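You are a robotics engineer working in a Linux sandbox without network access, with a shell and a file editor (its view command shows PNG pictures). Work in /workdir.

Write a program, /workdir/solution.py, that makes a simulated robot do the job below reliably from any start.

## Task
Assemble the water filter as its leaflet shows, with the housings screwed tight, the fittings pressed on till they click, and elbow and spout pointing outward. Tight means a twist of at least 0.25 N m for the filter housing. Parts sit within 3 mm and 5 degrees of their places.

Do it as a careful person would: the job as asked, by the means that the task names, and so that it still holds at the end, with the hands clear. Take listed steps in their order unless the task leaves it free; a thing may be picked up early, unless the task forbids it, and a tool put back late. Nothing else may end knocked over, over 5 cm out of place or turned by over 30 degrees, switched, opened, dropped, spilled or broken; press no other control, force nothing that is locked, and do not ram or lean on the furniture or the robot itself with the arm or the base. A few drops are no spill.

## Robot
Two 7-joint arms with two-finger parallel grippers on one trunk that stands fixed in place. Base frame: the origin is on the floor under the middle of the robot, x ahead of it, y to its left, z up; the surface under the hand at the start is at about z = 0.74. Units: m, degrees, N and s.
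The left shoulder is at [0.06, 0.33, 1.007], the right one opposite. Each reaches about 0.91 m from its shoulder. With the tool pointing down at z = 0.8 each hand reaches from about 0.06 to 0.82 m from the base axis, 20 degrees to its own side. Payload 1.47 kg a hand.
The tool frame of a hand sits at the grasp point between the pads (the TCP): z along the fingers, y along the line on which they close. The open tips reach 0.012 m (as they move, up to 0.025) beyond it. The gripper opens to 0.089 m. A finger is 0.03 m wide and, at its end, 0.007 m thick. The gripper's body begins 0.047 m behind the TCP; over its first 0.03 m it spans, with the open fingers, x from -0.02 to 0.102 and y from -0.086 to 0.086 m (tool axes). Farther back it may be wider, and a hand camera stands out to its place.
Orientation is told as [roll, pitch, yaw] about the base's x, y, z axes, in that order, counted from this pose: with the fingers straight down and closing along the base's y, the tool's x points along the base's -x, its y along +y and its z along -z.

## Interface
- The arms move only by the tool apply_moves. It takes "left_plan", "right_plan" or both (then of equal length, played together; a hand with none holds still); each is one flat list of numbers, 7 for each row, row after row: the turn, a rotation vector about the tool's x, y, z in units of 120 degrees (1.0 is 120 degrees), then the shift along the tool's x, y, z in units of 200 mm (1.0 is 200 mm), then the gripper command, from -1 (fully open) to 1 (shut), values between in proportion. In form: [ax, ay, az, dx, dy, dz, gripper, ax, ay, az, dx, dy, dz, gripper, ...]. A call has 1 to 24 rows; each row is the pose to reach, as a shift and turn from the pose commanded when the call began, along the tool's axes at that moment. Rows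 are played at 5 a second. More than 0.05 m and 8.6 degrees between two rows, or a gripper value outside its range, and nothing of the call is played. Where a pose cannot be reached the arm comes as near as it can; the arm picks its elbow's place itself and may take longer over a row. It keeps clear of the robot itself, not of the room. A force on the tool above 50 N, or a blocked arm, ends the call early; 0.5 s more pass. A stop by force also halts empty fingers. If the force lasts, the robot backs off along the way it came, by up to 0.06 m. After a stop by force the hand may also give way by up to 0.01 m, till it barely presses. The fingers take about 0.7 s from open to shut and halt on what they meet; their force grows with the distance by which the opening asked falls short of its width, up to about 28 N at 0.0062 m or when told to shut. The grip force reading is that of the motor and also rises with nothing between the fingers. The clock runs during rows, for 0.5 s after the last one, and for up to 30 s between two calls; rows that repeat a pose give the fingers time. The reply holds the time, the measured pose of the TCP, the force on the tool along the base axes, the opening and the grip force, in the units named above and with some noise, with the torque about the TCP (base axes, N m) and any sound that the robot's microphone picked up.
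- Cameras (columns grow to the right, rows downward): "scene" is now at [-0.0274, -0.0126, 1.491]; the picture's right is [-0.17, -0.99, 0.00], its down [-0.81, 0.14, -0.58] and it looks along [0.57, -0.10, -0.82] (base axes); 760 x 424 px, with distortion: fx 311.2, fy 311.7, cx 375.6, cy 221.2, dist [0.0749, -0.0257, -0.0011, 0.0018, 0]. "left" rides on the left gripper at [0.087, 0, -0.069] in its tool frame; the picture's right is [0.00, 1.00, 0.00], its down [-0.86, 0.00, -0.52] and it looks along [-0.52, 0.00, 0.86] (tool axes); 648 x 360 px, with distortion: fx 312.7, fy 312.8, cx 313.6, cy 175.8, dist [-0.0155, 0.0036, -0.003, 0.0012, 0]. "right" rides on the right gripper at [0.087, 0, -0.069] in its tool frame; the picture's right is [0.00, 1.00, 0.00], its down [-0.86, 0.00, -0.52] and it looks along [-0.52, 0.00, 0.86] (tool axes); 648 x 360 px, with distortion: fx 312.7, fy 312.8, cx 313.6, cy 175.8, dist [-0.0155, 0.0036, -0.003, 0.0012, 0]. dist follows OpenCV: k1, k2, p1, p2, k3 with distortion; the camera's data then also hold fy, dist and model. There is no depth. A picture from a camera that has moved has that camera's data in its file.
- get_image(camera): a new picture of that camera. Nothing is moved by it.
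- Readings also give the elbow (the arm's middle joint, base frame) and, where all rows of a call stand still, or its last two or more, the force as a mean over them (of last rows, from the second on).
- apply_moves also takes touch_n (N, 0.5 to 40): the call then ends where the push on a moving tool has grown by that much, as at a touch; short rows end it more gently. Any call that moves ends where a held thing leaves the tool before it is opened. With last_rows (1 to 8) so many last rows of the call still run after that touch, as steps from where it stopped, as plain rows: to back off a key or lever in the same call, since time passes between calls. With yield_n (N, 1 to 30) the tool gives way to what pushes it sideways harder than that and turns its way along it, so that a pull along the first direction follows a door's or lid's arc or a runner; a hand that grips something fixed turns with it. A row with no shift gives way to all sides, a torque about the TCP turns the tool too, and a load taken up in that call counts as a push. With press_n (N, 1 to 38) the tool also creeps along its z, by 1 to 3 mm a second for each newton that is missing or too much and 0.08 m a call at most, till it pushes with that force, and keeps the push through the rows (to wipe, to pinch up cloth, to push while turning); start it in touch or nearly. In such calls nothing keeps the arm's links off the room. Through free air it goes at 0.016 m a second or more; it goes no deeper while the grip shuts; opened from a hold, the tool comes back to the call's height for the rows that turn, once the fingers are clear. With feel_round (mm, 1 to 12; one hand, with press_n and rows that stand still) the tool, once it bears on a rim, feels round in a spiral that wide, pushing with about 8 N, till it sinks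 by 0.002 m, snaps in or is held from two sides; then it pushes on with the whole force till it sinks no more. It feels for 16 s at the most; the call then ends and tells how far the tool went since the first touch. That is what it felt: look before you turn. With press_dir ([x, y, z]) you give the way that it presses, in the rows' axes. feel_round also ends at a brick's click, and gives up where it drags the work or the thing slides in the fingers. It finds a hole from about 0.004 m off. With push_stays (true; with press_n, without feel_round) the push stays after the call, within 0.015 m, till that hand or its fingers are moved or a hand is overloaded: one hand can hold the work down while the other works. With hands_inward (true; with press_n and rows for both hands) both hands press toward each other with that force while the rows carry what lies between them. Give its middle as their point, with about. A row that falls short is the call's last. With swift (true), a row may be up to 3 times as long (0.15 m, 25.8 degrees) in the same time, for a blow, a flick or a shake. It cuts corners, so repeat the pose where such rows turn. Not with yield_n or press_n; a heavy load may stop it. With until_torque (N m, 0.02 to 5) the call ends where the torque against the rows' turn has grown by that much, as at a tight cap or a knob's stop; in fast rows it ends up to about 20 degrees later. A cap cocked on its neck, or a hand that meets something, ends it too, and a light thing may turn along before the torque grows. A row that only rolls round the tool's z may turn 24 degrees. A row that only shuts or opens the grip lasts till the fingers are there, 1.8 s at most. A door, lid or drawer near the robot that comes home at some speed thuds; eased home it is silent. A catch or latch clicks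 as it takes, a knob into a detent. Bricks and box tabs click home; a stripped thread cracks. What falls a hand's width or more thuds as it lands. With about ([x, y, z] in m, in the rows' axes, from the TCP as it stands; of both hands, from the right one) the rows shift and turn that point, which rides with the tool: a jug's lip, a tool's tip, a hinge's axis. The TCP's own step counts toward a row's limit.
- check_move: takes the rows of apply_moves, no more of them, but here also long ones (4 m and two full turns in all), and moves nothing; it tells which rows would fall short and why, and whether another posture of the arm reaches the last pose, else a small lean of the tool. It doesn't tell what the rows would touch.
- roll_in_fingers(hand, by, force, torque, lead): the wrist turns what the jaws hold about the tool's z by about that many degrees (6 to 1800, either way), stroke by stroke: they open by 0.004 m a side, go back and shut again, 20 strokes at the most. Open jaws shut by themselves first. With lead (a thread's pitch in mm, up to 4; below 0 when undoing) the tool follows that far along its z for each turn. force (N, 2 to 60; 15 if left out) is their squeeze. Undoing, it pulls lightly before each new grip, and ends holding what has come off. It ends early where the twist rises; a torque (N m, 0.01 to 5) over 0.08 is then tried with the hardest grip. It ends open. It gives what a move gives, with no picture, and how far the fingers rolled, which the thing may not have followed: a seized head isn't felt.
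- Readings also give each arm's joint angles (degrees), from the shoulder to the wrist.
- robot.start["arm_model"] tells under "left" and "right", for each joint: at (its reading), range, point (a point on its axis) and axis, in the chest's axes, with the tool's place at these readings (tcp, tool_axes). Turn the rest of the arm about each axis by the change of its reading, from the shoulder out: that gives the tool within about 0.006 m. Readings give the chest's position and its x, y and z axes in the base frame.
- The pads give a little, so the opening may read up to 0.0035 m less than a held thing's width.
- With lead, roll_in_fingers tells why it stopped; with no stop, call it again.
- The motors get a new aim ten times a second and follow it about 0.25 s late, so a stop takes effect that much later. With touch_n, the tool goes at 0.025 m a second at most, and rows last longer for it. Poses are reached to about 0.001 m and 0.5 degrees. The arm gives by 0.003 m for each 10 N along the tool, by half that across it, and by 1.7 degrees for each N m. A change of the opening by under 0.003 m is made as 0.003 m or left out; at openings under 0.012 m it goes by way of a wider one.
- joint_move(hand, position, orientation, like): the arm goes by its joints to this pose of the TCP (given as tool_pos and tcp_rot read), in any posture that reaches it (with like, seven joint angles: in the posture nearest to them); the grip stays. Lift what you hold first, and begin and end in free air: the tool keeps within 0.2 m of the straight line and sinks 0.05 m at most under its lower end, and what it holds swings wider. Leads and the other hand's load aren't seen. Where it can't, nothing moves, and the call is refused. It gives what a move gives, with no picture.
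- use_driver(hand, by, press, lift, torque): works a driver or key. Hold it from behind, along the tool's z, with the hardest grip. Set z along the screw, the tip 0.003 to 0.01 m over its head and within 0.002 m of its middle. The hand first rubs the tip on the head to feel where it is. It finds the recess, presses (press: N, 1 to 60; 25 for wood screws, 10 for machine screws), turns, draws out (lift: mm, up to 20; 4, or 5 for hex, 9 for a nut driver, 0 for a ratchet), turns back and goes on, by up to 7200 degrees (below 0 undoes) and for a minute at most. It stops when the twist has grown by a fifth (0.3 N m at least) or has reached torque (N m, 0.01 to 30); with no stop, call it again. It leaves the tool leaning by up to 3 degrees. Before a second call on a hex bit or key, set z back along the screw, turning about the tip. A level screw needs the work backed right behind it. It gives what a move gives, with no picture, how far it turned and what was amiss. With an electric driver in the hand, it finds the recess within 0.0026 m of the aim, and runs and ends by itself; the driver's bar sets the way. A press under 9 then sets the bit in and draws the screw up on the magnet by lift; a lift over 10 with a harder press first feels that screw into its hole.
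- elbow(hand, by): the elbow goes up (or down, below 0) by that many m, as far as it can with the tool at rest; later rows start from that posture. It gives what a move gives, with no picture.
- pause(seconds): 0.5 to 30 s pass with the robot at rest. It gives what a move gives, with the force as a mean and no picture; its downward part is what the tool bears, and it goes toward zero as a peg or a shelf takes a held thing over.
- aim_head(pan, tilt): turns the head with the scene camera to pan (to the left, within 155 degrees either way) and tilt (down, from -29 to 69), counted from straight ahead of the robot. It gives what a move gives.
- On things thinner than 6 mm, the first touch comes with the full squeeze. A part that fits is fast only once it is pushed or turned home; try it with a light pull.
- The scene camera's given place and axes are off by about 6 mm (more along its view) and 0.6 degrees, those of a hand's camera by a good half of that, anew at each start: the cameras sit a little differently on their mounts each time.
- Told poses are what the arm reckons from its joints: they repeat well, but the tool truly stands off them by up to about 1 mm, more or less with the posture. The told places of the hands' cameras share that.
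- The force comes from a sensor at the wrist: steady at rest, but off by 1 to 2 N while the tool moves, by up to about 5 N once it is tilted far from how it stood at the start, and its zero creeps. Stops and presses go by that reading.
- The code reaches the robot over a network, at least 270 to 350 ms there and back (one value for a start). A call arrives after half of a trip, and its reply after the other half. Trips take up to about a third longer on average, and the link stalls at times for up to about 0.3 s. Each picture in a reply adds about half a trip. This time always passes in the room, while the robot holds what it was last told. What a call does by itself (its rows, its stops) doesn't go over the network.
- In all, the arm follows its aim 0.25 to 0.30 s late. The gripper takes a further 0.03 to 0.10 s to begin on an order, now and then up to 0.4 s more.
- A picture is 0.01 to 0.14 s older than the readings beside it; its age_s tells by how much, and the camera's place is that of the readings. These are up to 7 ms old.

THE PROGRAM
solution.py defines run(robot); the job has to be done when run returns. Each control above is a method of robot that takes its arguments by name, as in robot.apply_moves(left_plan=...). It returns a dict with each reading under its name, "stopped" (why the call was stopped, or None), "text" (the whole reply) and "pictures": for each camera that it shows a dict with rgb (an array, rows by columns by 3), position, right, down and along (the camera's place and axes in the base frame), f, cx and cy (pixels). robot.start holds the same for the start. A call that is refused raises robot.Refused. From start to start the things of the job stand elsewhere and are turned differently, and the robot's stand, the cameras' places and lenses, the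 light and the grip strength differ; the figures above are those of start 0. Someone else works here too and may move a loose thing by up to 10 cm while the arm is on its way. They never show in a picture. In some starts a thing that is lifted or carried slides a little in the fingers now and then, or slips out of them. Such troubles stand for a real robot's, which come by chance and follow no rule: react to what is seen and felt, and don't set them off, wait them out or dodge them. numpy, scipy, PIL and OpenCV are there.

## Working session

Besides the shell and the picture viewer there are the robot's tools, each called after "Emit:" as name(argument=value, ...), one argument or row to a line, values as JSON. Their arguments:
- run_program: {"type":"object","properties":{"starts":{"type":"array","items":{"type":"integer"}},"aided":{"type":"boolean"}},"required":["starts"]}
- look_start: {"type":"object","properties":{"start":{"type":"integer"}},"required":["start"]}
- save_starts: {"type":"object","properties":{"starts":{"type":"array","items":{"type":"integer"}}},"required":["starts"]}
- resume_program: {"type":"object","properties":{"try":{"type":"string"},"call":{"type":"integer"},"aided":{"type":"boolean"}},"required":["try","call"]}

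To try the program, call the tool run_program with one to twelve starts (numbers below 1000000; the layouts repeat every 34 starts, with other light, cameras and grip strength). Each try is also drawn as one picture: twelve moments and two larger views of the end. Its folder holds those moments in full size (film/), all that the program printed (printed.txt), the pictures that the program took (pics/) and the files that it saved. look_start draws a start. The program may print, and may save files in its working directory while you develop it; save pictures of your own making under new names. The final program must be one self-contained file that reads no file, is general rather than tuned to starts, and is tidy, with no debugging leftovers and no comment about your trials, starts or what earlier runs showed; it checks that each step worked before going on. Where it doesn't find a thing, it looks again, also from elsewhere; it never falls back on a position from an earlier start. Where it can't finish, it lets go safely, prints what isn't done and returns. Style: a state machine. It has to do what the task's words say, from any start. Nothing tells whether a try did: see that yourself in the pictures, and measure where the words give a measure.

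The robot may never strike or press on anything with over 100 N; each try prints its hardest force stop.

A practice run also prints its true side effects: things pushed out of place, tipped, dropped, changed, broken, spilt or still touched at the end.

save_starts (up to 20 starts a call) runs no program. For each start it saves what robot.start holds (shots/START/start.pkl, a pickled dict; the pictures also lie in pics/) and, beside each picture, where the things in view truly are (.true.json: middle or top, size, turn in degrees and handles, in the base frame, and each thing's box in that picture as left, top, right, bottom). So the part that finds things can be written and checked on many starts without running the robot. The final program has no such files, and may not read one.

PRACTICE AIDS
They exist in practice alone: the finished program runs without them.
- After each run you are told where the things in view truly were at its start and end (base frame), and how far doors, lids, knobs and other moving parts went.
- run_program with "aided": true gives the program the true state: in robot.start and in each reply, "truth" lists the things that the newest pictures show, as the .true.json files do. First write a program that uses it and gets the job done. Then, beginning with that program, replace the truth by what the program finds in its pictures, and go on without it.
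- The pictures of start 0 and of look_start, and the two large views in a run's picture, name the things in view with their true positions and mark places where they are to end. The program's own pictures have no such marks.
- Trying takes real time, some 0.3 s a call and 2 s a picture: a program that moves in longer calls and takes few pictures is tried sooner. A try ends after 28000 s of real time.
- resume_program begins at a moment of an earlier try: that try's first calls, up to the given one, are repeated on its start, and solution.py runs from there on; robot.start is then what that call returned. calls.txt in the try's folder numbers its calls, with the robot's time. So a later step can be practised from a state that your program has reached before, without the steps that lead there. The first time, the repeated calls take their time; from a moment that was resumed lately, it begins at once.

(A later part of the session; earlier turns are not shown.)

```bash
cd /workdir; cat src/40_camera* src/50_sight*
```

```text
# --------------------------------------------------------------------------------------------
# Pictures
# --------------------------------------------------------------------------------------------

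# Each colour as log(R/G), log(B/G) and log(G), counted from the table's wood: mean, then spread.
COLOURS = {
    "wood": ((0.0, 0.0, -0.03), (0.04, 0.05, 0.2)),
    "teal": ((-0.395, 0.49, -0.42), (0.035, 0.04, 0.26)),
    "white": ((-0.275, 0.44, 0.33), (0.03, 0.045, 0.24)),
    "black": ((-0.21, 0.47, -1.36), (0.07, 0.08, 0.27)),
    "grey": ((-0.255, 0.44, -0.14), (0.05, 0.06, 0.27)),
    "orange": ((0.29, -0.52, -0.43), (0.09, 0.12, 0.32)),
    "red": ((0.79, 0.36, -1.0), (0.16, 0.08, 0.3)),
    "green": ((-1.02, -0.32, -0.08), (0.15, 0.11, 0.24)),
    "blue": ((-0.59, 0.95, -0.45), (0.17, 0.13, 0.34)),
    "glass on teal": ((-0.47, 0.65, -0.36), (0.06, 0.06, 0.22)),
    "glass on wood": ((-0.33, 0.49, -0.23), (0.09, 0.11, 0.17)),
}


# Edges of a finger that stand out against the table, counted from the middle of its tip's inner edge.
FINGER_EDGES = np.array([[(15.3, 7.2, -17.8), (15.3, 7.2, -5.3)], [(15.3, 6.2, -3.8), (15.3, 3.2, -3.8)],
                         [(11.0, 0.2, -2.8), (-12.0, 0.2, -2.8)], [(-15.0, 0.2, -8.8), (-15.0, 0.2, -25.8)]])


class Camera:
    """A hand camera, with its true pose in the tool frame and the colour in which it sees the table."""

    def __init__(self, picture):
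        self.matrix = np.array([[picture["f"], 0, picture["cx"]],
                                [0, picture.get("fy", picture["f"]), picture["cy"]], [0, 0, 1]])
        self.height, self.width = picture["rgb"].shape[:2]
        self.maps = cv2.initUndistortRectifyMap(self.matrix, np.array(picture.get("dist", np.zeros(5)), float),
                                                None, self.matrix, (self.width, self.height), cv2.CV_32FC1)
        self.mount, self.wood = CAMERA_IN_TOOL, None


class View:
    """One picture, free of distortion, with the place from which it was taken."""

    def __init__(self, camera, picture, opening):
        self.camera, self.opening = camera, opening
        self.rgb = cv2.remap(picture["rgb"], *camera.maps, cv2.INTER_CUBIC, borderMode=cv2.BORDER_REPLICATE)
        axes = np.transpose([picture["right"], picture["down"], picture["along"]])
        self.tool = frame(Rotation.from_matrix(axes).as_matrix(), 1000 * np.array(picture["position"])) @ inverse(CAMERA_IN_TOOL)
        self.fingers, self.nudge = finger_body(self.tool, opening), np.eye(4)
        self.smooth = cv2.GaussianBlur(np.sqrt(self.rgb.astype(np.float32) + 8), (0, 0), 0.6)
        self.likeness, self.likeliest = {}, None

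    def tints(self):
        red, green, blue = np.moveaxis(2 * np.log(self.smooth), -1, 0)
        return np.dstack([red - green, blue - green, green])

    def weigh_colours(self):
        """Works out the log-likelihood of each colour at each pixel.  The exposure differs from
        picture to picture, so it is taken from the wood or the boards in view."""
        tints, gains = self.tints() - self.camera.wood, []
        for name in ("wood", "teal"):
            offsets = tints[::3, ::3].reshape(-1, 3) - COLOURS[name][0]
            gains.append(offsets[(norm(offsets[:, :2]) < 0.08) & (np.abs(offsets[:, 2]) < 0.6)])
        gains = np.vstack([gains[0], gains[1][::4], np.zeros((100, 3))])
        tints -= np.median(gains, 0).astype(np.float32)
        for name, (mean, spread) in COLOURS.items():
            distance = np.sum(((tints - np.float32(mean)) / np.float32(spread)) ** 2, -1)
            self.likeness[name] = (-5.5 * np.log1p(distance / 8) - np.sum(np.log(spread))).astype(np.float16)
        self.likeliest = np.max([np.float32(likeness) for likeness in self.likeness.values()], 0)

    @property
    def pose(self):
        return self.tool @ self.nudge @ self.camera.mount

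    @property
    def eye(self):
        return self.pose[:3, 3]

    def project(self, points):
        pose = self.pose
        seen = (points - pose[:3, 3]) @ (pose[:3, :3] @ self.camera.matrix.T)
        return np.where(seen[..., 2:] > 10, seen[..., :2] / np.maximum(seen[..., 2:], 10), -1e4)

    def shows(self, pixels, border=2):
        return ((pixels > border) & (pixels < np.array([self.camera.width, self.camera.height]) - 1 - border)).all(-1)

    def look_up(self, picture, pixels):
        """A map's values at the nearest pixels; those outside the picture get its border's."""
        column = np.clip(pixels[..., 0] + 0.5, 0, self.camera.width - 1).astype(int)
        return picture[np.clip(pixels[..., 1] + 0.5, 0, self.camera.height - 1).astype(int), column]

    def paint(self, picture, points, value, grow=0):
        """Fills the convex outline of some points."""
        depth = (points - self.eye) @ self.pose[:3, 2]
        if (depth > 20).sum() > 2:
            hull = cv2.convexHull(np.clip(self.project(points[depth > 20]), -9000, 9000).astype(np.float32))
            cv2.fillConvexPoly(picture, np.int32(hull * 16), value, shift=4)
            if grow:
                cv2.polylines(picture, [np.int32(hull * 16)], True, value, 2 * grow, shift=4)

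    def bearings(self, pixels):
        return np.c_[pixels, np.ones(len(pixels))] @ inverse(self.camera.matrix).T


def crossing(eye_a, ray_a, eye_b, ray_b):
    """Where pairs of rays meet, and the angle in radians by which they miss each other."""
    ray_a, ray_b, between = unit(ray_a), unit(ray_b), eye_b - eye_a
    normal = np.cross(ray_a, ray_b)
    size = norm(normal) + 1e-9
    far_a, far_b = (np.sum(np.cross(between, ray) * normal, -1) / size ** 2 for ray in (ray_b, ray_a))
    points = (eye_a + ray_a * far_a[:, None] + eye_b + ray_b * far_b[:, None]) / 2
    return points, np.sum(between * normal, -1) / size / np.hypot(far_a, far_b)


def feature_pairs(views):
    """Features found in two views: the views' numbers and the two bearings."""
    sift, matcher, features, pairs = cv2.SIFT_create(1500, contrastThreshold=0.015), cv2.BFMatcher(), [], []
    for view in views:
        spots, looks = sift.detectAndCompute(cv2.cvtColor(view.rgb, cv2.COLOR_RGB2GRAY), None)
        features.append((view.bearings(np.reshape([spot.pt for spot in spots], (-1, 2)) - 0.25), looks))
    for (i, (ways_a, looks_a)), (j, (ways_b, looks_b)) in itertools.combinations(enumerate(features), 2):
        if min(len(ways_a), len(ways_b)) > 2 and norm(views[i].eye - views[j].eye) > 40:
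            pairs += [(i, j, *ways_a[best.queryIdx], *ways_b[best.trainIdx])
                      for best, second in matcher.knnMatch(looks_a, looks_b, 2) if best.distance < 0.75 * second.distance]
    return np.reshape(pairs, (-1, 8))


def place_mount(camera, views):
    """Finds where a camera really sits on the hand, from where its views show the open fingers."""
    view, brightness = views[0], np.median([view.smooth.sum(2) for view in views], 0)
    edges = np.linspace(*FINGER_EDGES.swapaxes(0, 1), 10, axis=1) + (0, view.opening / 2, tip_depth(view.opening))
    edges, offset = np.concatenate([edges, edges[:, ::-1] * (1, -1, 1)]), np.zeros(3)
    pixels = view.project(moved(view.tool, edges))
    inward = unit(pixels[:, -1] - pixels[:, 0])[:, None, ::-1] * (0.8, -0.8)
    for step, count in ((1.0, 14), (0.25, 5), (0.06, 4)):
        blurred = cv2.GaussianBlur(brightness, (0, 0), 0.3 + step)
        trials = offset + step * grid(*[np.arange(-count, count + 1)] * 3)
        pixels = view.project(moved(view.tool, edges - trials[:, None, None]))
        outside, inside = (ndimage.map_coordinates(blurred, (pixels + side * inward).T[::-1], order=1, mode="nearest")
                           for side in (-1, 1))
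        offset = trials[np.argmax(np.sum(outside - inside, (0, 1)))]
    camera.mount = frame(origin=offset) @ camera.mount


def reconcile(views, cameras=()):
    """Nudges the views, and turns the mounts of some cameras about the finger tips, until the
    rays to each feature meet and the features of the table top lie at its height."""
    tools, mounts = np.array([view.tool for view in views]), np.array([view.camera.mount for view in views])
    owned = np.array([[view.camera is camera for camera in cameras] for view in views], float)

    def corrections(values):
        own, turns = values[:6 * len(views)].reshape(-1, 6), 0.3 * values[6 * len(views):].reshape(-1, 3)
        return frame(origin=1.5 * own[:, :3]) @ spin(0.15 * own[:, 3:]), turns

    def meet(values):
        nudges, turns = corrections(values)
        poses = tools @ nudges @ spin(owned @ turns) @ mounts
        a, b = poses[pairs[:, 0].astype(int)], poses[pairs[:, 1].astype(int)]
        points, miss = crossing(a[:, :3, 3], np.einsum("nij,nj->ni", a[:, :3, :3], pairs[:, 2:5]),
                                b[:, :3, 3], np.einsum("nij,nj->ni", b[:, :3, :3], pairs[:, 5:8]))
        return np.array([miss * views[0].camera.matrix[0, 0], 0.3 * (points[:, 2] - TABLE)])

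    values, pairs = np.zeros(6 * len(views) + 3 * len(cameras)), feature_pairs(views)
    miss, height = meet(values)
    pairs = pairs[(np.abs(miss) < 10) & (height > -8) & (height < 100)]
    for number in range(4):
        misfit = meet(values)
        slope = np.transpose([(meet(values + step) - misfit).ravel() for step in 0.01 * np.eye(len(values))]) / 0.01
        on_table = (np.abs(misfit) < 1).all(0) & (number > 1)
        values += robust_step(slope, -misfit.ravel(), np.r_[np.ones(len(pairs)), on_table], values)
    nudges, turns = corrections(values)
    for view, nudge in zip(views, nudges):
        view.nudge = nudge
    for camera, turned in zip(cameras, turns):
        camera.mount = spin(turned) @ camera.mount


def find_wood(camera, views):
    """Takes the warmest large patch of colour under the camera for the table's wood."""
    floor = grid(np.arange(420, 800, 6), np.arange(-500, 500, 6), [TABLE])
    tints = np.vstack([view.look_up(view.tints(), view.project(floor))[view.shows(view.project(floor))] for view in views])
    warmth = tints[:, 0] - tints[:, 1]
    camera.wood = np.median(tints[np.abs(warmth - np.percentile(warmth, 85)) < 0.15], 0)


# --------------------------------------------------------------------------------------------
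# Finding things: a search over coloured regions, then a fit to the edges
# --------------------------------------------------------------------------------------------

PAINTS = ["elsewhere", "wood", "teal", "paper", "chrome", "glass", "white", "black", "grey", "orange", "red", "green", "blue"]
REST_TILTS = {"ring": (0,), "plug": (0, 42, 126, 180), "gauge": (0, 66, 90, 180), "knob": (0, 90, 180), "spout": (90,)}
SIDED = ("elbow", "spout", *FURNISHINGS)
FACING = ("leaflet", "ring board", "spout board")
CARTRIDGES = ("sediment", "carbon", "resin")
TWO_ENDED = ("ring", *CARTRIDGES)
TWO_FACED = {"base": 2, "knob": 0, "plug": 0, "housing": 0}  # easily mistaken for themselves, turned about this axis


def nudged(poses, steps, pivots):
    """Poses shifted and turned about pivots by steps of (x, y, z, rotation vector)."""
    return frame(origin=pivots + steps[..., :3]) @ spin(steps[..., 3:]) @ frame(origin=-pivots) @ poses


def find_table(views):
    """The near right and far left corners of the wooden top."""
    xs, ys = np.arange(100, 1400, 5), np.arange(-1100, 1000, 5)
    floor, votes = grid(xs, ys, [TABLE]), 0
    for view in views:
        pixels = view.project(floor)
        wood = np.maximum(view.likeness["wood"], view.likeness["teal"] - 0.05) > np.maximum(view.likeliest - 0.1, 1)
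        seen = view.shows(pixels) & ~view.fingers.hides(view.eye, floor) & (norm(floor - view.eye) < 1000)
        votes = votes + seen * np.where(view.look_up(wood, pixels), 1, -0.7)
    wood = ndimage.binary_opening(votes.reshape(len(xs), len(ys)) > 0.9, iterations=2)
    corners = []
    for places, counts, size in zip((xs, ys), (wood.sum(1), wood.sum(0)), TABLE_SIZE):
        edge = np.convolve(np.minimum(counts, 30) - 8, np.ones(size // 5), "valid")
        corners.append(places[np.argmax(edge)] + np.array([0.0, size]))
    return np.transpose(corners)


def drawing(view, body, grow=0):
    """A body as the view would show it, in numbers of PAINTS."""
    def layer(solid):
        return max(solid.half) < 100, -norm(point_of(body.pose, solid.pose[:3, 3]) - view.eye)

    drawn = np.zeros(view.rgb.shape[:2], np.uint8)
    for solid in sorted(body.solids, key=layer):
        view.paint(drawn, moved(body.pose, hull(solid)), PAINTS.index(solid.colour), grow * (solid.colour != "teal"))
        if body.kind == "ring":
            view.paint(drawn, moved(body.pose @ solid.pose, circle(24) * (solid.bore - 1.5 * grow)), 0)
    return drawn


class Evidence:
    """How strongly the pixels of a view speak for each colour, beyond what known things explain."""

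    def __init__(self, view, table, bodies):
        self.view, self.maps = view, {}
        self.expected = np.zeros(view.rgb.shape[:2], np.uint8)
        view.paint(self.expected, grid(np.linspace(*table[:, 0], 30), np.linspace(*table[:, 1], 30), [TABLE]), 1)
        for body in sorted(bodies, key=lambda body: (body.kind not in FURNISHINGS, -norm(body.centre - view.eye))):
            drawn = drawing(view, body, 2)
            np.copyto(self.expected, drawn, where=drawn > 0)
        self.cover = self.expected > PAINTS.index("teal")
        self.blind = drawing(view, view.fingers, 3) > 0

    def likeness(self, colour):
        known = self.view.likeness
        if colour == "glass":
            return np.max([known["glass on teal"], known["glass on wood"], known["blue"]], 0).astype(np.float32)
        return known["white" if colour == "paper" else colour].astype(np.float32)

    def background(self):
        """The log-likelihood of each pixel if it shows what is expected there."""
        if "background" not in self.maps:
            anything = self.view.likeliest
            loose = {"elsewhere": 0.3, "paper": 1.5, "chrome": 0, "glass": 0}
            layers = [anything - loose[name] if name in loose else self.likeness(name) for name in PAINTS]
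            for name in ("paper", "white"):
                layers[PAINTS.index(name)] = np.maximum(self.likeness("white"), anything - 1.5)
            self.maps["background"] = np.take_along_axis(np.array(layers), self.expected[None], 0)[0]
        return self.maps["background"]

    def of(self, colour):
        """A map from -1 (this colour is not here) to 1 (it is here, and nothing known explains it)."""
        if colour not in self.maps:
            if colour == "chrome":
                odds = np.where((self.expected == 0) | self.cover, 0, np.clip(3 - self.background(), -0.4, 2))
            else:
                odds = self.likeness(colour) - np.maximum(self.background(), self.view.likeliest - 2.5)
            odds = np.clip(odds / 2.5, np.where(self.cover, -0.2, -0.5 if colour == "paper" else -1), 1)
            odds = cv2.GaussianBlur(np.where(self.blind, 0, odds).astype(np.float32), (0, 0), 0.8)
            odds[[0, -1]], odds[:, [0, -1]] = 0, 0
< truncated lines 273-294 >
...    for item in evidence:
            score += item.view.look_up(item.of(colour), item.view.project(placed)).sum(1)
    return score / sum(map(len, points.values()))


def coloured_places(body, evidence, table, count):
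    """Clouds of points in space at which the views agree on a body's main colour, best first."""
    step, colour = 5.0, body.solids[0].colour
    corner = np.r_[table[0] - 30, TABLE + 3]
    size = np.int32(np.r_[np.minimum(table[1], (1050, 800)) + 30 - corner[:2], 165] / step)
    votes, seen = np.zeros((2, *size[::-1]), np.float32)
    for item in evidence:
        lens = item.view.camera.matrix @ inverse(item.view.pose)[:3]
        weight = np.float32(~item.blind * np.where(item.cover, 0.35, 1))
        layers = np.dstack([item.of(colour) * weight, weight])
        for level in range(size[2]):
            plane = lens @ np.transpose([(step, 0, 0, 0), (0, step, 0, 0), (*(corner + level * step * Z), 1)])
            warped = cv2.warpPerspective(layers, plane, size[:2], flags=cv2.INTER_LINEAR | cv2.WARP_INVERSE_MAP)
            warped[np.add.outer(plane[2, 1] * np.arange(size[1]), plane[2, 0] * np.arange(size[0])) + plane[2, 2] < 30] = 0
            votes[level] += warped[..., 0]
            seen[level] += warped[..., 1]
    agreement = (votes / (seen + 1.5)).T
    blur = np.sort(body.solids[0].half)[1] / 2.5 / step
    density, places = ndimage.gaussian_filter(np.maximum(agreement, 0) ** 2, blur, mode="constant"), []
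    cells = np.argwhere(agreement > 0.1)
    while len(places) < count and len(cells):
        distance = norm(cells - cells[np.argmax(density[tuple(cells.T)])]) * step
        cloud = cells[distance < 0.8 * body.reach]
        cloud = cloud[agreement[tuple(cloud.T)] > 0.6 * agreement[tuple(cloud.T)].max()]
        places.append(corner + step * cloud)
        cells = cells[distance > max(body.reach * 0.9, 30)]
    return places


def guesses(body, spots, rng, count, known):
    """Random poses of a body that put its first solid on one of the spots.  If the body is only
    free to lie flat, they are poses in which it can rest on the ground there."""
    rotation = turn(Z, rng.uniform(-1, 1, count) * (35 if body.kind in FACING else 180))
    if body.kind in FURNISHINGS:
        return frame(rotation[:, :3, :3], rng.choice(spots, count))
    askew = rng.random((2, count)) < 0.5 * body.freedom[2]
    lean = np.where(askew[0], np.degrees(np.arccos(rng.uniform(-1, 1, count))), rng.choice(REST_TILTS.get(body.kind, (0, 90, 90)), count))
    roll = np.where(askew[1], rng.uniform(0, 360, count), rng.choice((-90, 90), count))
    rotation = (rotation @ turn(Y, lean) @ turn(Z, roll))[:, :3, :3]
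    anchors = rng.choice(skin(body.solids[0], body.reach / 10), count)
    poses = frame(rotation, rng.choice(spots, count) - np.einsum("nij,nj->ni", rotation, anchors))
    if body.freedom[2]:
        return poses
    lowest = moved(poses, np.vstack([hull(solid) for solid in body.solids]))[..., 2].min(1)
    return raised(poses, ground_under(point_of(poses, body.middle), known) - lowest)


def distinct(body, poses, scores, count, apart):
    """The best of some poses that differ from each other in place or bearing."""
    marks = moved(poses, body.middle + body.reach * np.array([Z, -Z, X if body.kind in SIDED else 0 * X]))
    chosen, left = [], np.argsort(-scores)
    while len(left) and len(chosen) < count:
        chosen.append(left[0])
        left = left[norm(marks[left] - marks[left[0]]).max(1) > apart]
    return poses[chosen], scores[chosen]


def climb(body, poses, evidence, rng, points=90, start=0.25, end=0.012, tries=24):
    """Lets each pose wander toward better agreement with the coloured regions."""
    points = probes(body, points)
    scale = body.freedom * np.repeat([body.reach, 57], 3)
    for size in np.geomspace(start, end, 14):
        steps = rng.normal(size=(len(poses), tries, 6)) * scale * size * (rng.random((len(poses), tries, 6)) < 0.6)
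        steps[:, 0] = 0
        trials = nudged(poses[:, None], steps, point_of(poses, body.middle)[:, None])
        lowest = moved(trials, np.vstack(list(points.values())))[..., 2].min(-1) - TABLE
        scores = region_score(points, trials.reshape(-1, 4, 4), evidence).reshape(lowest.shape)
        scores -= 0.1 * np.maximum(-1 - lowest, 0) + 0.005 * np.maximum(lowest - 16, 0)
        if body.kind in FACING:
            scores -= np.abs(heading(trials)) > 35
        poses, scores = trials[np.arange(len(poses)), scores.argmax(1)], scores.max(1)
    return poses, scores


def outline_in_view(body, view, others):
    """The points of a body's outline that a view shows, their pixels and directions in the picture,
    and the zoom: close up, where a pixel is finer than the shapes are known, several count as one."""
    eye, grain = point_of(inverse(body.pose), view.eye), norm(body.centre - view.eye) / view.camera.matrix[0, 0]
    zoom = max(1, 0.65 / grain)
    pieces = [outline(solid, eye, 4 * grain * zoom) for solid in body.solids]
    local, ways = (np.vstack(part) for part in zip(*pieces))
    points = moved(body.pose, local)
    pixels = view.project(points)
    along = view.project(moved(body.pose, local + ways)) - pixels
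    keep = view.shows(pixels, 4) & (norm(along) > 0.1) & (points[:, 2] > TABLE - 1)
    sight = unit(body.centre - view.eye)
    nearby = [other for other in others if norm(np.cross(sight, other.centre - view.eye)) < other.reach + 1.3 * body.reach]
    for other in (body, view.fingers, *nearby):
        keep[keep] = ~other.hides(view.eye, points[keep])
    return local[keep], pixels[keep], unit(along[keep]), zoom


def edge_profiles(body, view, others, span):
    """The visible outline points of a body, their pixels and normals in the picture, and the
    strength of the edges found along these normals, in steps of half a pixel."""
    local, pixels, along, zoom = outline_in_view(body, view, others)
    if len(local) == 0:
        return None
    normals = along[:, ::-1] * (1, -1)
    line = pixels[:, None] + normals[:, None] * zoom * np.arange(-span - 1, span + 1.1, 0.5)[:, None]
    tones = sum(cv2.remap(view.smooth, (line + aside * along[:, None]).astype(np.float32), None, cv2.INTER_LINEAR,
                          borderMode=cv2.BORDER_REPLICATE) for aside in (-1.2, 0, 1.2)) / 3
    return local, pixels, normals / zoom, norm(tones[:, 3:-1] - tones[:, 1:-3])


def nearest_edges(strength, expected):
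    """The offset of the edge next to the expected one in each profile, and the trust it deserves."""
    rows, offsets = np.arange(len(strength)), (np.arange(strength.shape[1]) - strength.shape[1] // 2) / 2
    peaks = (strength[:, 1:-1] >= strength[:, :-2]) & (strength[:, 1:-1] > strength[:, 2:])
    column = np.argmax(peaks * strength[:, 1:-1] * np.exp(-((offsets[1:-1] - expected[:, None]) / 1.6) ** 2), 1) + 1
    before, top, after = (strength[rows, column + i] for i in (-1, 0, 1))
    between = np.clip(0.25 * (after - before) / np.maximum(2 * top - before - after, 1e-6), -0.5, 0.5)
    return offsets[column] + between, peaks[rows, column - 1] * top ** 2 / (top ** 2 + 0.35 ** 2)


def fit_edges(body, views, others, spread, spans, pivot=None, weight=150):
    """Moves a body, by about `spread` along and about the axes of a pivot frame, until its outline
    lies on the edges in the views.  Returns the share of the outline that found an edge."""
    pivot = frame(origin=body.centre) if pivot is None else pivot
    start, axes, rng = body.pose, pivot[:3, :3], np.random.default_rng(0)
    values, support = np.zeros(6), 0.0

    def pose_at(values):
        return nudged(start, ((values * spread).reshape(values.shape[:-1] + (2, 3)) @ axes.T).reshape(values.shape), pivot[:3, 3])

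    for span in spans:
        strengths, slopes = [], []
        for view in views:
            found = edge_profiles(body, view, others, span)
            if found:
                local, pixels, normals, strength = found
                shifted = view.project(moved(pose_at(values + 0.01 * np.eye(6)), local))
                slopes.append(np.sum((shifted - pixels) * normals, -1).T / 0.01)
                strengths.append(strength)
        if sum(map(len, strengths)) < 12:
            return 0.0
        strength, slope, step = np.vstack(strengths), np.vstack(slopes), np.zeros(6)
        if span > 3:
            some = rng.permutation(len(slope))[:700]
            merit = np.pad(strength / (strength + 0.5), ((0, 0), (1, 1)), constant_values=0.2)
            for size in np.geomspace(1, 0.04, 10):
                trials = step + size * rng.normal(size=(300, 6)) * (np.arange(300) > 0)[:, None]
                columns = np.clip(np.rint(2 * (trials @ slope[some].T + span)) + 1, 0, merit.shape[1] - 1).astype(int)
                step = trials[np.argmax(merit[some, columns].mean(1) - 0.002 * np.sum((values + trials) ** 2, 1))]
        target, trust = nearest_edges(strength, slope @ step)
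        step += robust_step(slope, target - slope @ step, trust * min(1, weight / len(slope)), values + step)
        values = values + step
        body.pose, support = pose_at(values), np.mean(trust * (np.abs(slope @ step - target) < 0.9))
    return support


def colour_match(body, evidence):
    """How well the colours inside a body's outline suit it: the mean evidence, and its sum over
    the views with the area counted in squares of the body's reach."""
    total, area = 0.0, 1e-3
    for item in evidence:
        drawn = drawing(item.view, body)
        scale = (item.view.camera.matrix[0, 0] * body.reach / norm(body.centre - item.view.eye)) ** 2
        for colour in {solid.colour for solid in body.solids}:
            total += item.of(colour)[drawn == PAINTS.index(colour)].sum() / scale
        area += np.count_nonzero(drawn[~item.blind]) / scale
    return total / area, total


def ground_under(points, bodies):
    """The height of the table, the boards or the base under each point."""
    sky = points.mean(0) + 1e6 * Z
    tops = [sky[2] - ray_entry(solid, body.pose, sky, unit(points - sky))
            for body in bodies if body.kind in FURNISHINGS[1:] for solid in body.solids]
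    return np.max([np.full(len(points), TABLE), *tops], 0)


def stood_up(body, end, others):
    """The body exactly on end, with its axis up or down, or None if nothing is there to carry it."""
    pose = turned_about(body.pose, swing(body.pose[:3, 2], end * Z), point_of(body.pose, body.solids[0].pose[:3, 3]))
    points = moved(pose, body.skin)
    rises = np.round(ground_under(points, others) - points[:, 2], 1)
    rises, votes = np.unique(rises[(np.abs(rises) < 8) & body.faces(-end)], return_counts=True)
    return body.at(raised(pose, rises[np.argmax(votes)]), FLAT) if len(rises) else None


Sighting = namedtuple("Sighting", "merit match support body")


def sighting(body, evidence, others, spans=(5, 3, 2)):
    """Fits a body to the edges and tells how well it then agrees with the views."""
    spread = (6, 6, 6, 2, 2, 2) if body.kind in FURNISHINGS else np.repeat([3, np.clip(200 / body.reach, 4, 10)], 3)
    support = fit_edges(body, [item.view for item in evidence], others, body.freedom * spread, spans)
    match, total = colour_match(body, evidence)
    sunk = max(0, TABLE - 1.5 - body.bottom) if body.kind not in FURNISHINGS else 0
    merit = (total / len(evidence) + 0.3) * support ** 1.5 * (1 if body.freedom[2] else 1.15) / (1 + 0.15 * sunk)
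    return Sighting(merit, match, support, body)


def best_sighting(shape, poses, evidence, others):
    """The best fit that starts from one of these poses, from the same turned over, or on end."""
    def best(bodies, count=1, spans=(5, 3, 2)):
        return sorted((sighting(body, evidence, others, spans) for body in bodies if body), key=lambda one: -one.merit)[:count]

    kind = shape.kind
    found = best([shape.at(pose) for pose in poses], 3, (10, 5, 3) if kind in FURNISHINGS else (5, 3))
    first = found[0].body
    again = [one.body for one in found]
    if kind in TWO_FACED:
        again.append(shape.at(turned_about(first.pose, turn(first.pose[:3, TWO_FACED[kind]], 180), first.centre)))
    if kind not in FURNISHINGS:
        again += [stood_up(first, end, others) for end in (1, -1) if end > 0 or kind not in TWO_ENDED]
    return best(again)[0]


def clearness(view, body, others):
    """How well a view shows the place of a body: 1 for a free view from 400 mm."""
    marks = body.centre + 0.5 * body.reach * np.array([X, -X, Y, -Y, Z])
    framed = view.shows(view.project(marks)) & ~view.fingers.hides(view.eye, marks)
    hidden = np.any([other.hides(view.eye, marks) for other in others] or [False], 0)
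    return np.mean(framed * np.where(hidden, 0.3, 1)) * (400 / max(norm(body.centre - view.eye), 330)) ** 2


def coverage(body, views, others):
    return sum(clearness(view, body, others) for view in views)


def best_views(evidence, body, others, count=5):
    worth = np.array([clearness(item.view, body, others) for item in evidence])
    return [evidence[number] for number in np.argsort(-worth)[:count] if worth[number] > 0.1]


def search_furnishing(body, evidence, table, known):
    """The likeliest sighting of one of the large things."""
    rng = np.random.default_rng(0)
    poses = guesses(body, grid(np.arange(table[0, 0], 1050, 10), np.arange(*table[:, 1], 10), [TABLE]), rng, 5000, known)
    poses, _ = distinct(body, poses, region_score(probes(body, 40), poses, evidence), 40, 0.5 * body.reach)
    poses, _ = distinct(body, *climb(body, poses, evidence, rng), 6, 0.5 * body.reach)
    return best_sighting(body, climb(body, poses, evidence, rng, 900, 0.08, 0.005, 12)[0], evidence, known)


def search_place(kind, spots, evidence, known):
    """The likeliest sighting of a part at a cloud of points that have its colour."""
    rng, body = np.random.default_rng(0), Body(kind, np.eye(4))
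    body.pose = frame(origin=spots.mean(0) - body.middle)
    evidence = best_views(evidence, body, known)
    if not evidence:
        return Sighting(0, 0, 0, body)
    starts = []
    for shape, count in ((body.at(body.pose, FLAT), 5), (body, 7)):
        poses = guesses(shape, spots, rng, 1800, known)
        poses, _ = distinct(shape, poses, region_score(probes(shape, 40), poses, evidence), 4 * count, 0.4 * body.reach)
        starts += list(distinct(shape, *climb(shape, poses, evidence, rng), count, 0.3 * body.reach)[0])
    return best_sighting(body, starts, evidence, known)


def search_holder(board, evidence, known):
    """The likeliest sighting of the spout standing in its holder."""
    body = Body("spout", board.pose @ SPOUT_HOLDER)
    evidence = best_views(evidence, body, [], 6)
    poses = body.pose @ turn(Z, np.arange(0, 360, 3))
    poses, _ = distinct(body, poses, region_score(probes(body, 300), poses, evidence), 5, 15)
    return max((sighting(Body("spout", pose, freedom=np.array([0.5, 0.5, 0.05, 0.3, 0.3, 1])), evidence, known)
                for pose in poses), key=lambda one: one.merit)
```

```bash
cd /workdir; cat src/55_scene* src/60_grasps*
```

```text
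# --------------------------------------------------------------------------------------------
# The model of the table
# --------------------------------------------------------------------------------------------

# What there is, in the order in which it is best looked for, and the edge support that proves it.
STOCK = {"base": (1, 0.37), "leaflet": (1, 0.33), "spout board": (1, 0.33), "ring board": (1, 0.33),
         "ring": (3, 0.6), "plug": (3, 0.56), "resin": (1, 0.6), "sediment": (1, 0.62), "carbon": (1, 0.58),
         "spout": (1, 0.3), "housing": (3, 0.34), "knob": (1, 0.64), "gauge": (1, 0.66), "elbow": (1, 0.6)}
SOUGHT_AS = {"leaflet": SHAPES["leaflet"][:1], "ring board": SHAPES["spout board"]}


class Scene:
    """Where everything is.  `mounted` holds the parts on the base with their poses on it, and
    `held` the part in a hand.  `hints` are places where missing things may be, and a base that
    is missing stays an obstacle as a `ghost`."""

    def __init__(self, table):
        self.table, self.bodies, self.mounted, self.held = table, [], {}, None
        self.hints, self.ghosts = {}, []

    def all_of(self, kind):
        return [body for body in self.bodies if body.kind == kind]

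    def loose(self):
        return [body for body in self.without(*self.mounted) if body.kind not in FURNISHINGS]

    def without(self, *bodies):
        """What stands on the table, but for some bodies."""
        gone = (self.held, *bodies, *(() if self.all_of("base") else self.mounted))
        return [body for body in self.bodies if body not in gone]

    def obstacles(self):
        return [*self.without(), *self.ghosts]

    def missing(self):
        return [kind for kind, (count, _) in STOCK.items() if len(self.all_of(kind)) < count]

    @property
    def base(self):
        return self.all_of("base")[0]

    def assembly(self, pose, *but):
        """The base at some pose with the parts on it, as one body."""
        return Body("base", pose, SHAPES["base"] + [solid._replace(pose=seat @ solid.pose) for body, seat in self.mounted.items()
                                                    for solid in body.solids if body not in but])

    def move_base(self, pose):
        self.base.pose = shift(*pose[:2, 3], TABLE) @ turn(Z, heading(pose))
        for body, seat in self.mounted.items():
            body.pose = self.base.pose @ seat

    def mount(self, body, seat):
        self.mounted[body], body.pose, body.freedom = seat, self.base.pose @ seat, FLAT

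    def unmount(self, body):
        self.mounted.pop(body, None)
        body.freedom = FREE

    def lose(self, body):
        """Takes a thing that is not where it was thought to be out of the model."""
        if body.kind == "base":
            self.ghosts = [self.assembly(body.pose)]
        self.bodies.remove(body)
        self.mounted.pop(body, None)
        self.hints[body.kind] = [body.centre]

    def evidence(self, views, *unknown):
        return [Evidence(view, self.table, self.without(*unknown)) for view in views]

    def could_rest(self, body):
        """Whether a thing has room where it is sighted, and something to rest on."""
        points = moved(body.pose, body.skin)
        gaps = [other.gap(points) for other in self.without() if other.kind != "leaflet"]
        return all(np.mean(gap < -4) < 0.15 for gap in gaps) and np.min([points[:, 2] - TABLE, *gaps]) < 10

    def sightings(self, kind, views):
        """Sightings of a thing of this kind that is not in the model yet, likeliest first."""
        evidence, known = self.evidence(views), self.without()
        if kind in FURNISHINGS:
            shape = self.assembly(np.eye(4)) if kind == "base" else Body(kind, np.eye(4), SOUGHT_AS.get(kind))
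            yield search_furnishing(shape, evidence, self.table, known)
            return
        if kind == "spout" and self.all_of("spout board"):
            yield search_holder(self.all_of("spout board")[0], evidence, known)
        for spots in coloured_places(Body(kind, np.eye(4)), evidence, self.table, 5):
            yield search_place(kind, spots, evidence, known)

    def add(self, body):
        if "board" in body.kind:
            body = Body("ring board" if body.centre[1] > np.mean(self.table[:, 1]) else "spout board", body.pose)
        elif body.kind in FURNISHINGS:
            body = Body(body.kind, body.pose)
        if body.kind == "ring" and tilt(body.pose) > 90:
            body.pose = turned_about(body.pose, turn(body.pose[:3, 0], 180), body.centre)
        self.bodies.append(body)
        if body.kind == "base":
            self.ghosts = []
            self.move_base(body.pose)

    def find(self, kind, views):
        """Adds one more thing of a kind, if the views show it.  Otherwise notes the best hints."""
        doubtful = []
        for found in self.sightings(kind, views):
            seen_enough = kind in FURNISHINGS or coverage(found.body, views, self.without()) > 1.5
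            if found.support > STOCK[kind][1] and found.match > 0.2 and seen_enough and self.could_rest(found.body):
                self.add(found.body)
                return True
            doubtful.append((found.match * found.support, found.body.centre))
        self.hints[kind] = [centre for worth, centre in sorted(doubtful, key=lambda one: -one[0]) if worth > 0.08]
        return False

    def take_stock(self, views):
        """Looks for what is missing; each find explains some pixels and so helps the next."""
        tried = {}
        while todo := [kind for kind in self.missing() if tried.get(kind) != len(self.bodies)]:
            kind = min(todo, key=lambda kind: kind in tried and kind not in FURNISHINGS or tried.get(kind, 0) / 100)
            if not self.find(kind, views):
                tried[kind] = len(self.bodies)

    def confirm(self, body, view, freedom, mishaps=()):
        """Fits a part to a close view, from its pose and from what some mishaps would make of that.
        False if the view does not show it near its place."""
        evidence, others = self.evidence([view], body), self.without(body)
        found = max((sighting(body.at(body.pose @ change, freedom), evidence, others, (5, 3, 2) if len(mishaps) else (9, 4, 2))
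                     for change in (np.eye(4), *mishaps)), key=lambda one: one.support + 0.25 * one.match)
        there = found.support > 0.72 * STOCK[body.kind][1] and found.match > -0.15
        if there:
            body.pose = found.body.pose
        return there

    def vanished(self, view):
        """The loose parts whose places a view shows well, but empty."""
        return [body for body in self.loose() if clearness(view, body, self.without(body)) > 1.3 and body.kind != "spout"
                and colour_match(body, self.evidence([view], body))[0] < -0.3]

    def sight_base(self, view, seat, *but):
        """Fits the base to a close view of a seat.  Returns the base's pose as the view shows it,
        which shares the camera's errors with all else in that view, or None if it is not there."""
        whole = self.assembly(self.base.pose, *but)
        others = [*self.without(self.base, *self.mounted), *but]
        if len(outline_in_view(whole, view, others)[0]) < 40:
            return whole.pose
        before = (whole.pose @ seat)[:3, 3]
        if fit_edges(whole, [view], others, (3, 3, 1, 0.25, 0.25, 1), (9, 4, 2), frame(origin=before)) < 0.36:
            return None
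        seen = (whole.pose @ seat)[:3, 3]
        ray = unit(seen - view.eye)
        level = seen + ray * (before[2] - seen[2]) * ray[2] / max(ray[2] ** 2, 0.15)
        self.move_base(frame(origin=level) @ turn(Z, heading(whole.pose)) @ frame(origin=-seat[:3, 3]))
        return whole.pose

    def sight_held(self, view, tool, in_hand):
        """Fits the held part to a view from its hand.  Returns its pose in the hand, or None, and
        whether it has slid from where it was thought to be."""
        grip = tool @ shift(z=tip_depth(view.opening) - 8)
        loose = 3.0 * np.abs(in_hand[:3, 2]) * (self.held.kind == "elbow") + 2.0 * X * (self.held.kind == "ring")

        def fit(swung, spread, spans):
            trial = self.held.at(grip @ turn(Y, swung) @ inverse(grip) @ tool @ in_hand)
            return fit_edges(trial, [view], [], spread + np.r_[0, 0, 0, loose], spans, grip, 12), inverse(tool) @ trial.pose

        firm = fit(0, (1.5, 0.7, 1.2, 0.7, 1.5, 0.7), (5, 3, 2))
        slid = fit(0, (6, 0.8, 6, 1.5, 8, 1.5), (16, 6, 3))
        if max(firm[0], slid[0]) < 0.5:
            slid = max(slid, *(fit(swung, (6, 0.8, 6, 1.5, 8, 1.5), (16, 6, 3)) for swung in (-60, -40, -20, 20, 40, 60)),
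                       key=lambda one: one[0])
        has_slid = slid[0] > firm[0] + 0.06
        support, pose = slid if has_slid else firm
        return pose if support > 0.36 else None, has_slid

    def free_places(self, body, stance):
        """Poses of a part in a stance on level ground all over the work's part of the table, by
        spot and heading, and the room around the part in each."""
        corner = np.array([self.table[0, 0], self.table[:, 1].mean() - 600])
        cells = grid(corner[0] + np.arange(0, 550, 5), corner[1] + np.arange(0, 1200, 5), [TABLE])
        ground = ground_under(cells, self.obstacles()).reshape(110, 240)
        taken = (ground > TABLE + 10) | (np.abs(cells[:, 1] - self.table[:, 1].mean()) > np.ptp(self.table[:, 1]) / 2 - 20).reshape(110, 240)
        taken[[0, -1]], taken[:, [0, -1]] = True, True

        def cell_of(points):
            return tuple(np.moveaxis(np.clip(np.rint((points[..., :2] - corner) / 5), 0, (109, 239)).astype(int), -1, 0))

        for other in self.without(body):
            points = moved(other.pose, other.skin)
            taken[cell_of(points[points[:, 2] > TABLE + (10 if other.kind in FURNISHINGS else 0)])] = True
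        spots = cells.reshape(110, 240, 3)[8:-8:4, 8:-8:4].reshape(-1, 3)
        footprint = moved(stance, body.skin[::len(body.skin) // 40 | 1]) * 1.15
        under = cell_of(spots[:, None, None] + footprint)
        room = np.where(np.ptp(ground[under], axis=-1) < 0.5, 5 * ndimage.distance_transform_edt(~taken)[under].min(-1), 0)
        spots[:, 2] = ground[cell_of(spots)]
        return frame(origin=spots[:, None]) @ stance, room


# --------------------------------------------------------------------------------------------
# Ways to hold each part, and the places where the parts belong
# --------------------------------------------------------------------------------------------

# A hold is a line on the part that comes between the pads.  `sides` are the turns of the tool, from
# pointing down the part's axis, at which the pads fit it.  A round part needs just one of them.
Hold = namedtuple("Hold", "start end width sides cost")
Grasp = namedtuple("Grasp", "tool width opening cost")  # the tool's pose in the frame of the part

ROUND, FLANKS, FRONTS, ENDS = turn(Z, [0]), turn(Z, [0, 180]), turn(Z, [90, 270]), turn(X, [90, 270])
CARTRIDGE_HOLDS = [Hold((0, 0, 0), (0, 0, 100), 37.6, ROUND, 0)]
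HOLDS = {
    "sediment": CARTRIDGE_HOLDS, "carbon": CARTRIDGE_HOLDS, "resin": CARTRIDGE_HOLDS,
    "plug": [Hold((0, 0, 16.2), (0, 0, 30), 15.5, ROUND, 0), Hold((0, 0, 11), (0, 0, 17), 35.4, ROUND, 2)],
    "housing": [Hold((0, 0, 95), (0, 0, 116), 56, ROUND, 0), Hold((0, 0, 15), (0, 0, 93), 52, ROUND, 1)],
    "gauge": [Hold((0, 0, 21), (0, 0, 34), 34, ROUND, 0)],
    "knob": [Hold((0, 0, 0), (0, 0, 24), 27.5, ROUND, 0)],
    "elbow": [Hold((0, 0, 0), (0, 0, 32), 20, FLANKS, 0), Hold((12, 0, 16), (12, 0, 30), 44, FRONTS, 0.5),
              Hold((-8, 0, 16), (8, 0, 16), 32, ENDS, 1)],
    "spout": [Hold((0, 0, 112), (6, 0, 156), 12, FLANKS, 0), Hold((0, 0, 35), (0, 0, 125), 12, FLANKS, 1.5),
              Hold((0, 0, 35), (0, 0, 125), 12, FRONTS, 1.5)],
}


@dataclass(eq=False)
class Step:
    """A part of the leaflet's stage, and its pose on the base.  The hand stops at some heights
    over that pose to look, and may let go where no more than `slack` is left to drop."""
    stage: int
    kind: str
    seat: np.ndarray
    stops: tuple
    slack: float = 0.0


STEPS = [
    *[Step(2, "ring", shift(*at, BASE_TOP), (46, 30), 21) for at in COLLARS],
    *[Step(3, kind, shift(*at, BASE_TOP), (50, 32)) for kind, at in zip(CARTRIDGES, COLLARS)],
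    *[Step(4, "plug", shift(*at, BASE_TOP + 88), (36, 18), 4) for at in COLLARS],
    *[Step(5, "housing", shift(*at, BASE_TOP + 11), (125, 20)) for at in COLLARS],
    *[Step(6, kind, shift(*STUDS[kind], BASE_TOP), (38, 20)) for kind in ("gauge", "knob")],
    Step(7, "elbow", shift(*STUDS["elbow"], BASE_TOP) @ turn(Z, 180), (38, 20)),
    Step(7, "spout", shift(*STUDS["spout"], BASE_TOP), (38, 20)),
]
FITTINGS = tuple(STUDS)
THREAD_DEPTH, THREAD_PITCH = 6.0, 2.0
TAMP_OPENING, TAMP_DRAG = 49, 6.0
RING_CAUGHT = [turn(Z, azimuth) @ shift(z=13.5) @ turn(X, lean) @ shift(z=-2.7) for azimuth in range(0, 360, 60) for lean in (13.5, 23)]


def ring_grasps():
    """The soft ring is taken by its wall, so that it stays round.  The hand may lean outward
    about the edge of the inner finger."""
    tool = shift(y=4.6, z=tip_depth(9)) @ TOOL_DOWN
    return [Grasp(shift(y=18.4, z=1) @ turn(X, -lean) @ tool @ turn(Z, roll), 9, opening, cost + lean / 16)
            for lean in (0, 8, 16) for roll in (0, 180) for opening, cost in ((18, 0), (15, 1))]


@functools.cache
def grasps_of(kind):
    """All grasps that put enough of a hold between the pads and leave the rest of the part free."""
    if kind == "ring":
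        return ring_grasps()
    body, found = Body(kind, np.eye(4)), []
    points = np.vstack([skin(solid, 3) for solid in body.solids])
    for hold in HOLDS[kind]:
        length, tip = int(norm(np.subtract(hold.end, hold.start))), tip_depth(hold.width)
        line = np.linspace(hold.start, hold.end, length + 1)
        anchors = line[[length // 2]] if length < 25 else line[np.linspace(8, length - 8, 1 + length // 16).astype(int)]
        for anchor, side, lean, across, depth in itertools.product(anchors, hold.sides, range(-165, 181, 15),
                                                                   (0, -6, 6, -11, 11), (1.5, 4, 7, 11, 17)):
            tool = frame(origin=anchor) @ side @ turn(Y, lean) @ TOOL_DOWN @ shift(-across, 0, depth - tip)
            x, _, z = moved(inverse(tool), line).T
            contact = np.count_nonzero((np.abs(x) < 13.5) & (z < tip - 1.5) & (z > tip - 34))
            x, y, z = moved(inverse(tool), points).T
            fouled = np.any((np.abs(x) < 16.5) & (z < tip + 1.5) & (np.abs(y) > hold.width / 2 + 0.6))
            if contact > 5 and not fouled and body.ball_gaps(placed_balls(tool, palm_balls(hold.width + 6)), 1).min() > 0:
                cost = hold.cost + 14 / min(contact, 26) + abs(across) / 16 + 1.5 / depth
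                found += [Grasp(tool, hold.width, hold.width + 20, cost), Grasp(tool, hold.width, hold.width + 10, cost + 1)]
    return found


def seat_spins(kind):
    """The turns in which a part may go to its place."""
    spins = turn(Z, np.zeros(1) if kind in SIDED else np.arange(0, 360, 15))
    if kind in CARTRIDGES:
        return np.concatenate([spins, spins @ shift(z=2 * Body(kind, np.eye(4)).middle[2]) @ turn(X, 180)])
    return spins


def stances(body):
    """The ways in which a part can rest, the most upright first, each as a stack of poses that
    differ in heading, with the part's middle over the origin and its lowest point at zero."""
    for lean in sorted({lean for lean in REST_TILTS.get(body.kind, (0, 90)) if lean <= 90}):
        rolls = (0,) if lean == 0 else (90, 270) if body.kind in SIDED else (0, 180)
        poses = turn(Y, lean) @ turn(Z, rolls) @ frame(origin=-body.middle)
        if lean == 0 and body.kind in CARTRIDGES:
            poses = np.concatenate([poses, turn(X, 180) @ poses])
        poses = raised(poses, -moved(poses, body.skin)[..., 2].min(1))
        yield (turn(Z, np.arange(0, 360, 30))[:, None] @ poses).reshape(-1, 4, 4)


def rest_slack(kind):
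    """How far over the table a part may be when the fingers that set it down touch first."""
    return 8.0 if kind == "ring" else 1.5


def load_balls(kind, in_hand):
    """A held part as balls in the frame of the tool."""
    return balls(moved(in_hand, np.vstack([skin(solid, 12) for solid in SHAPES[kind]])), 2)
```

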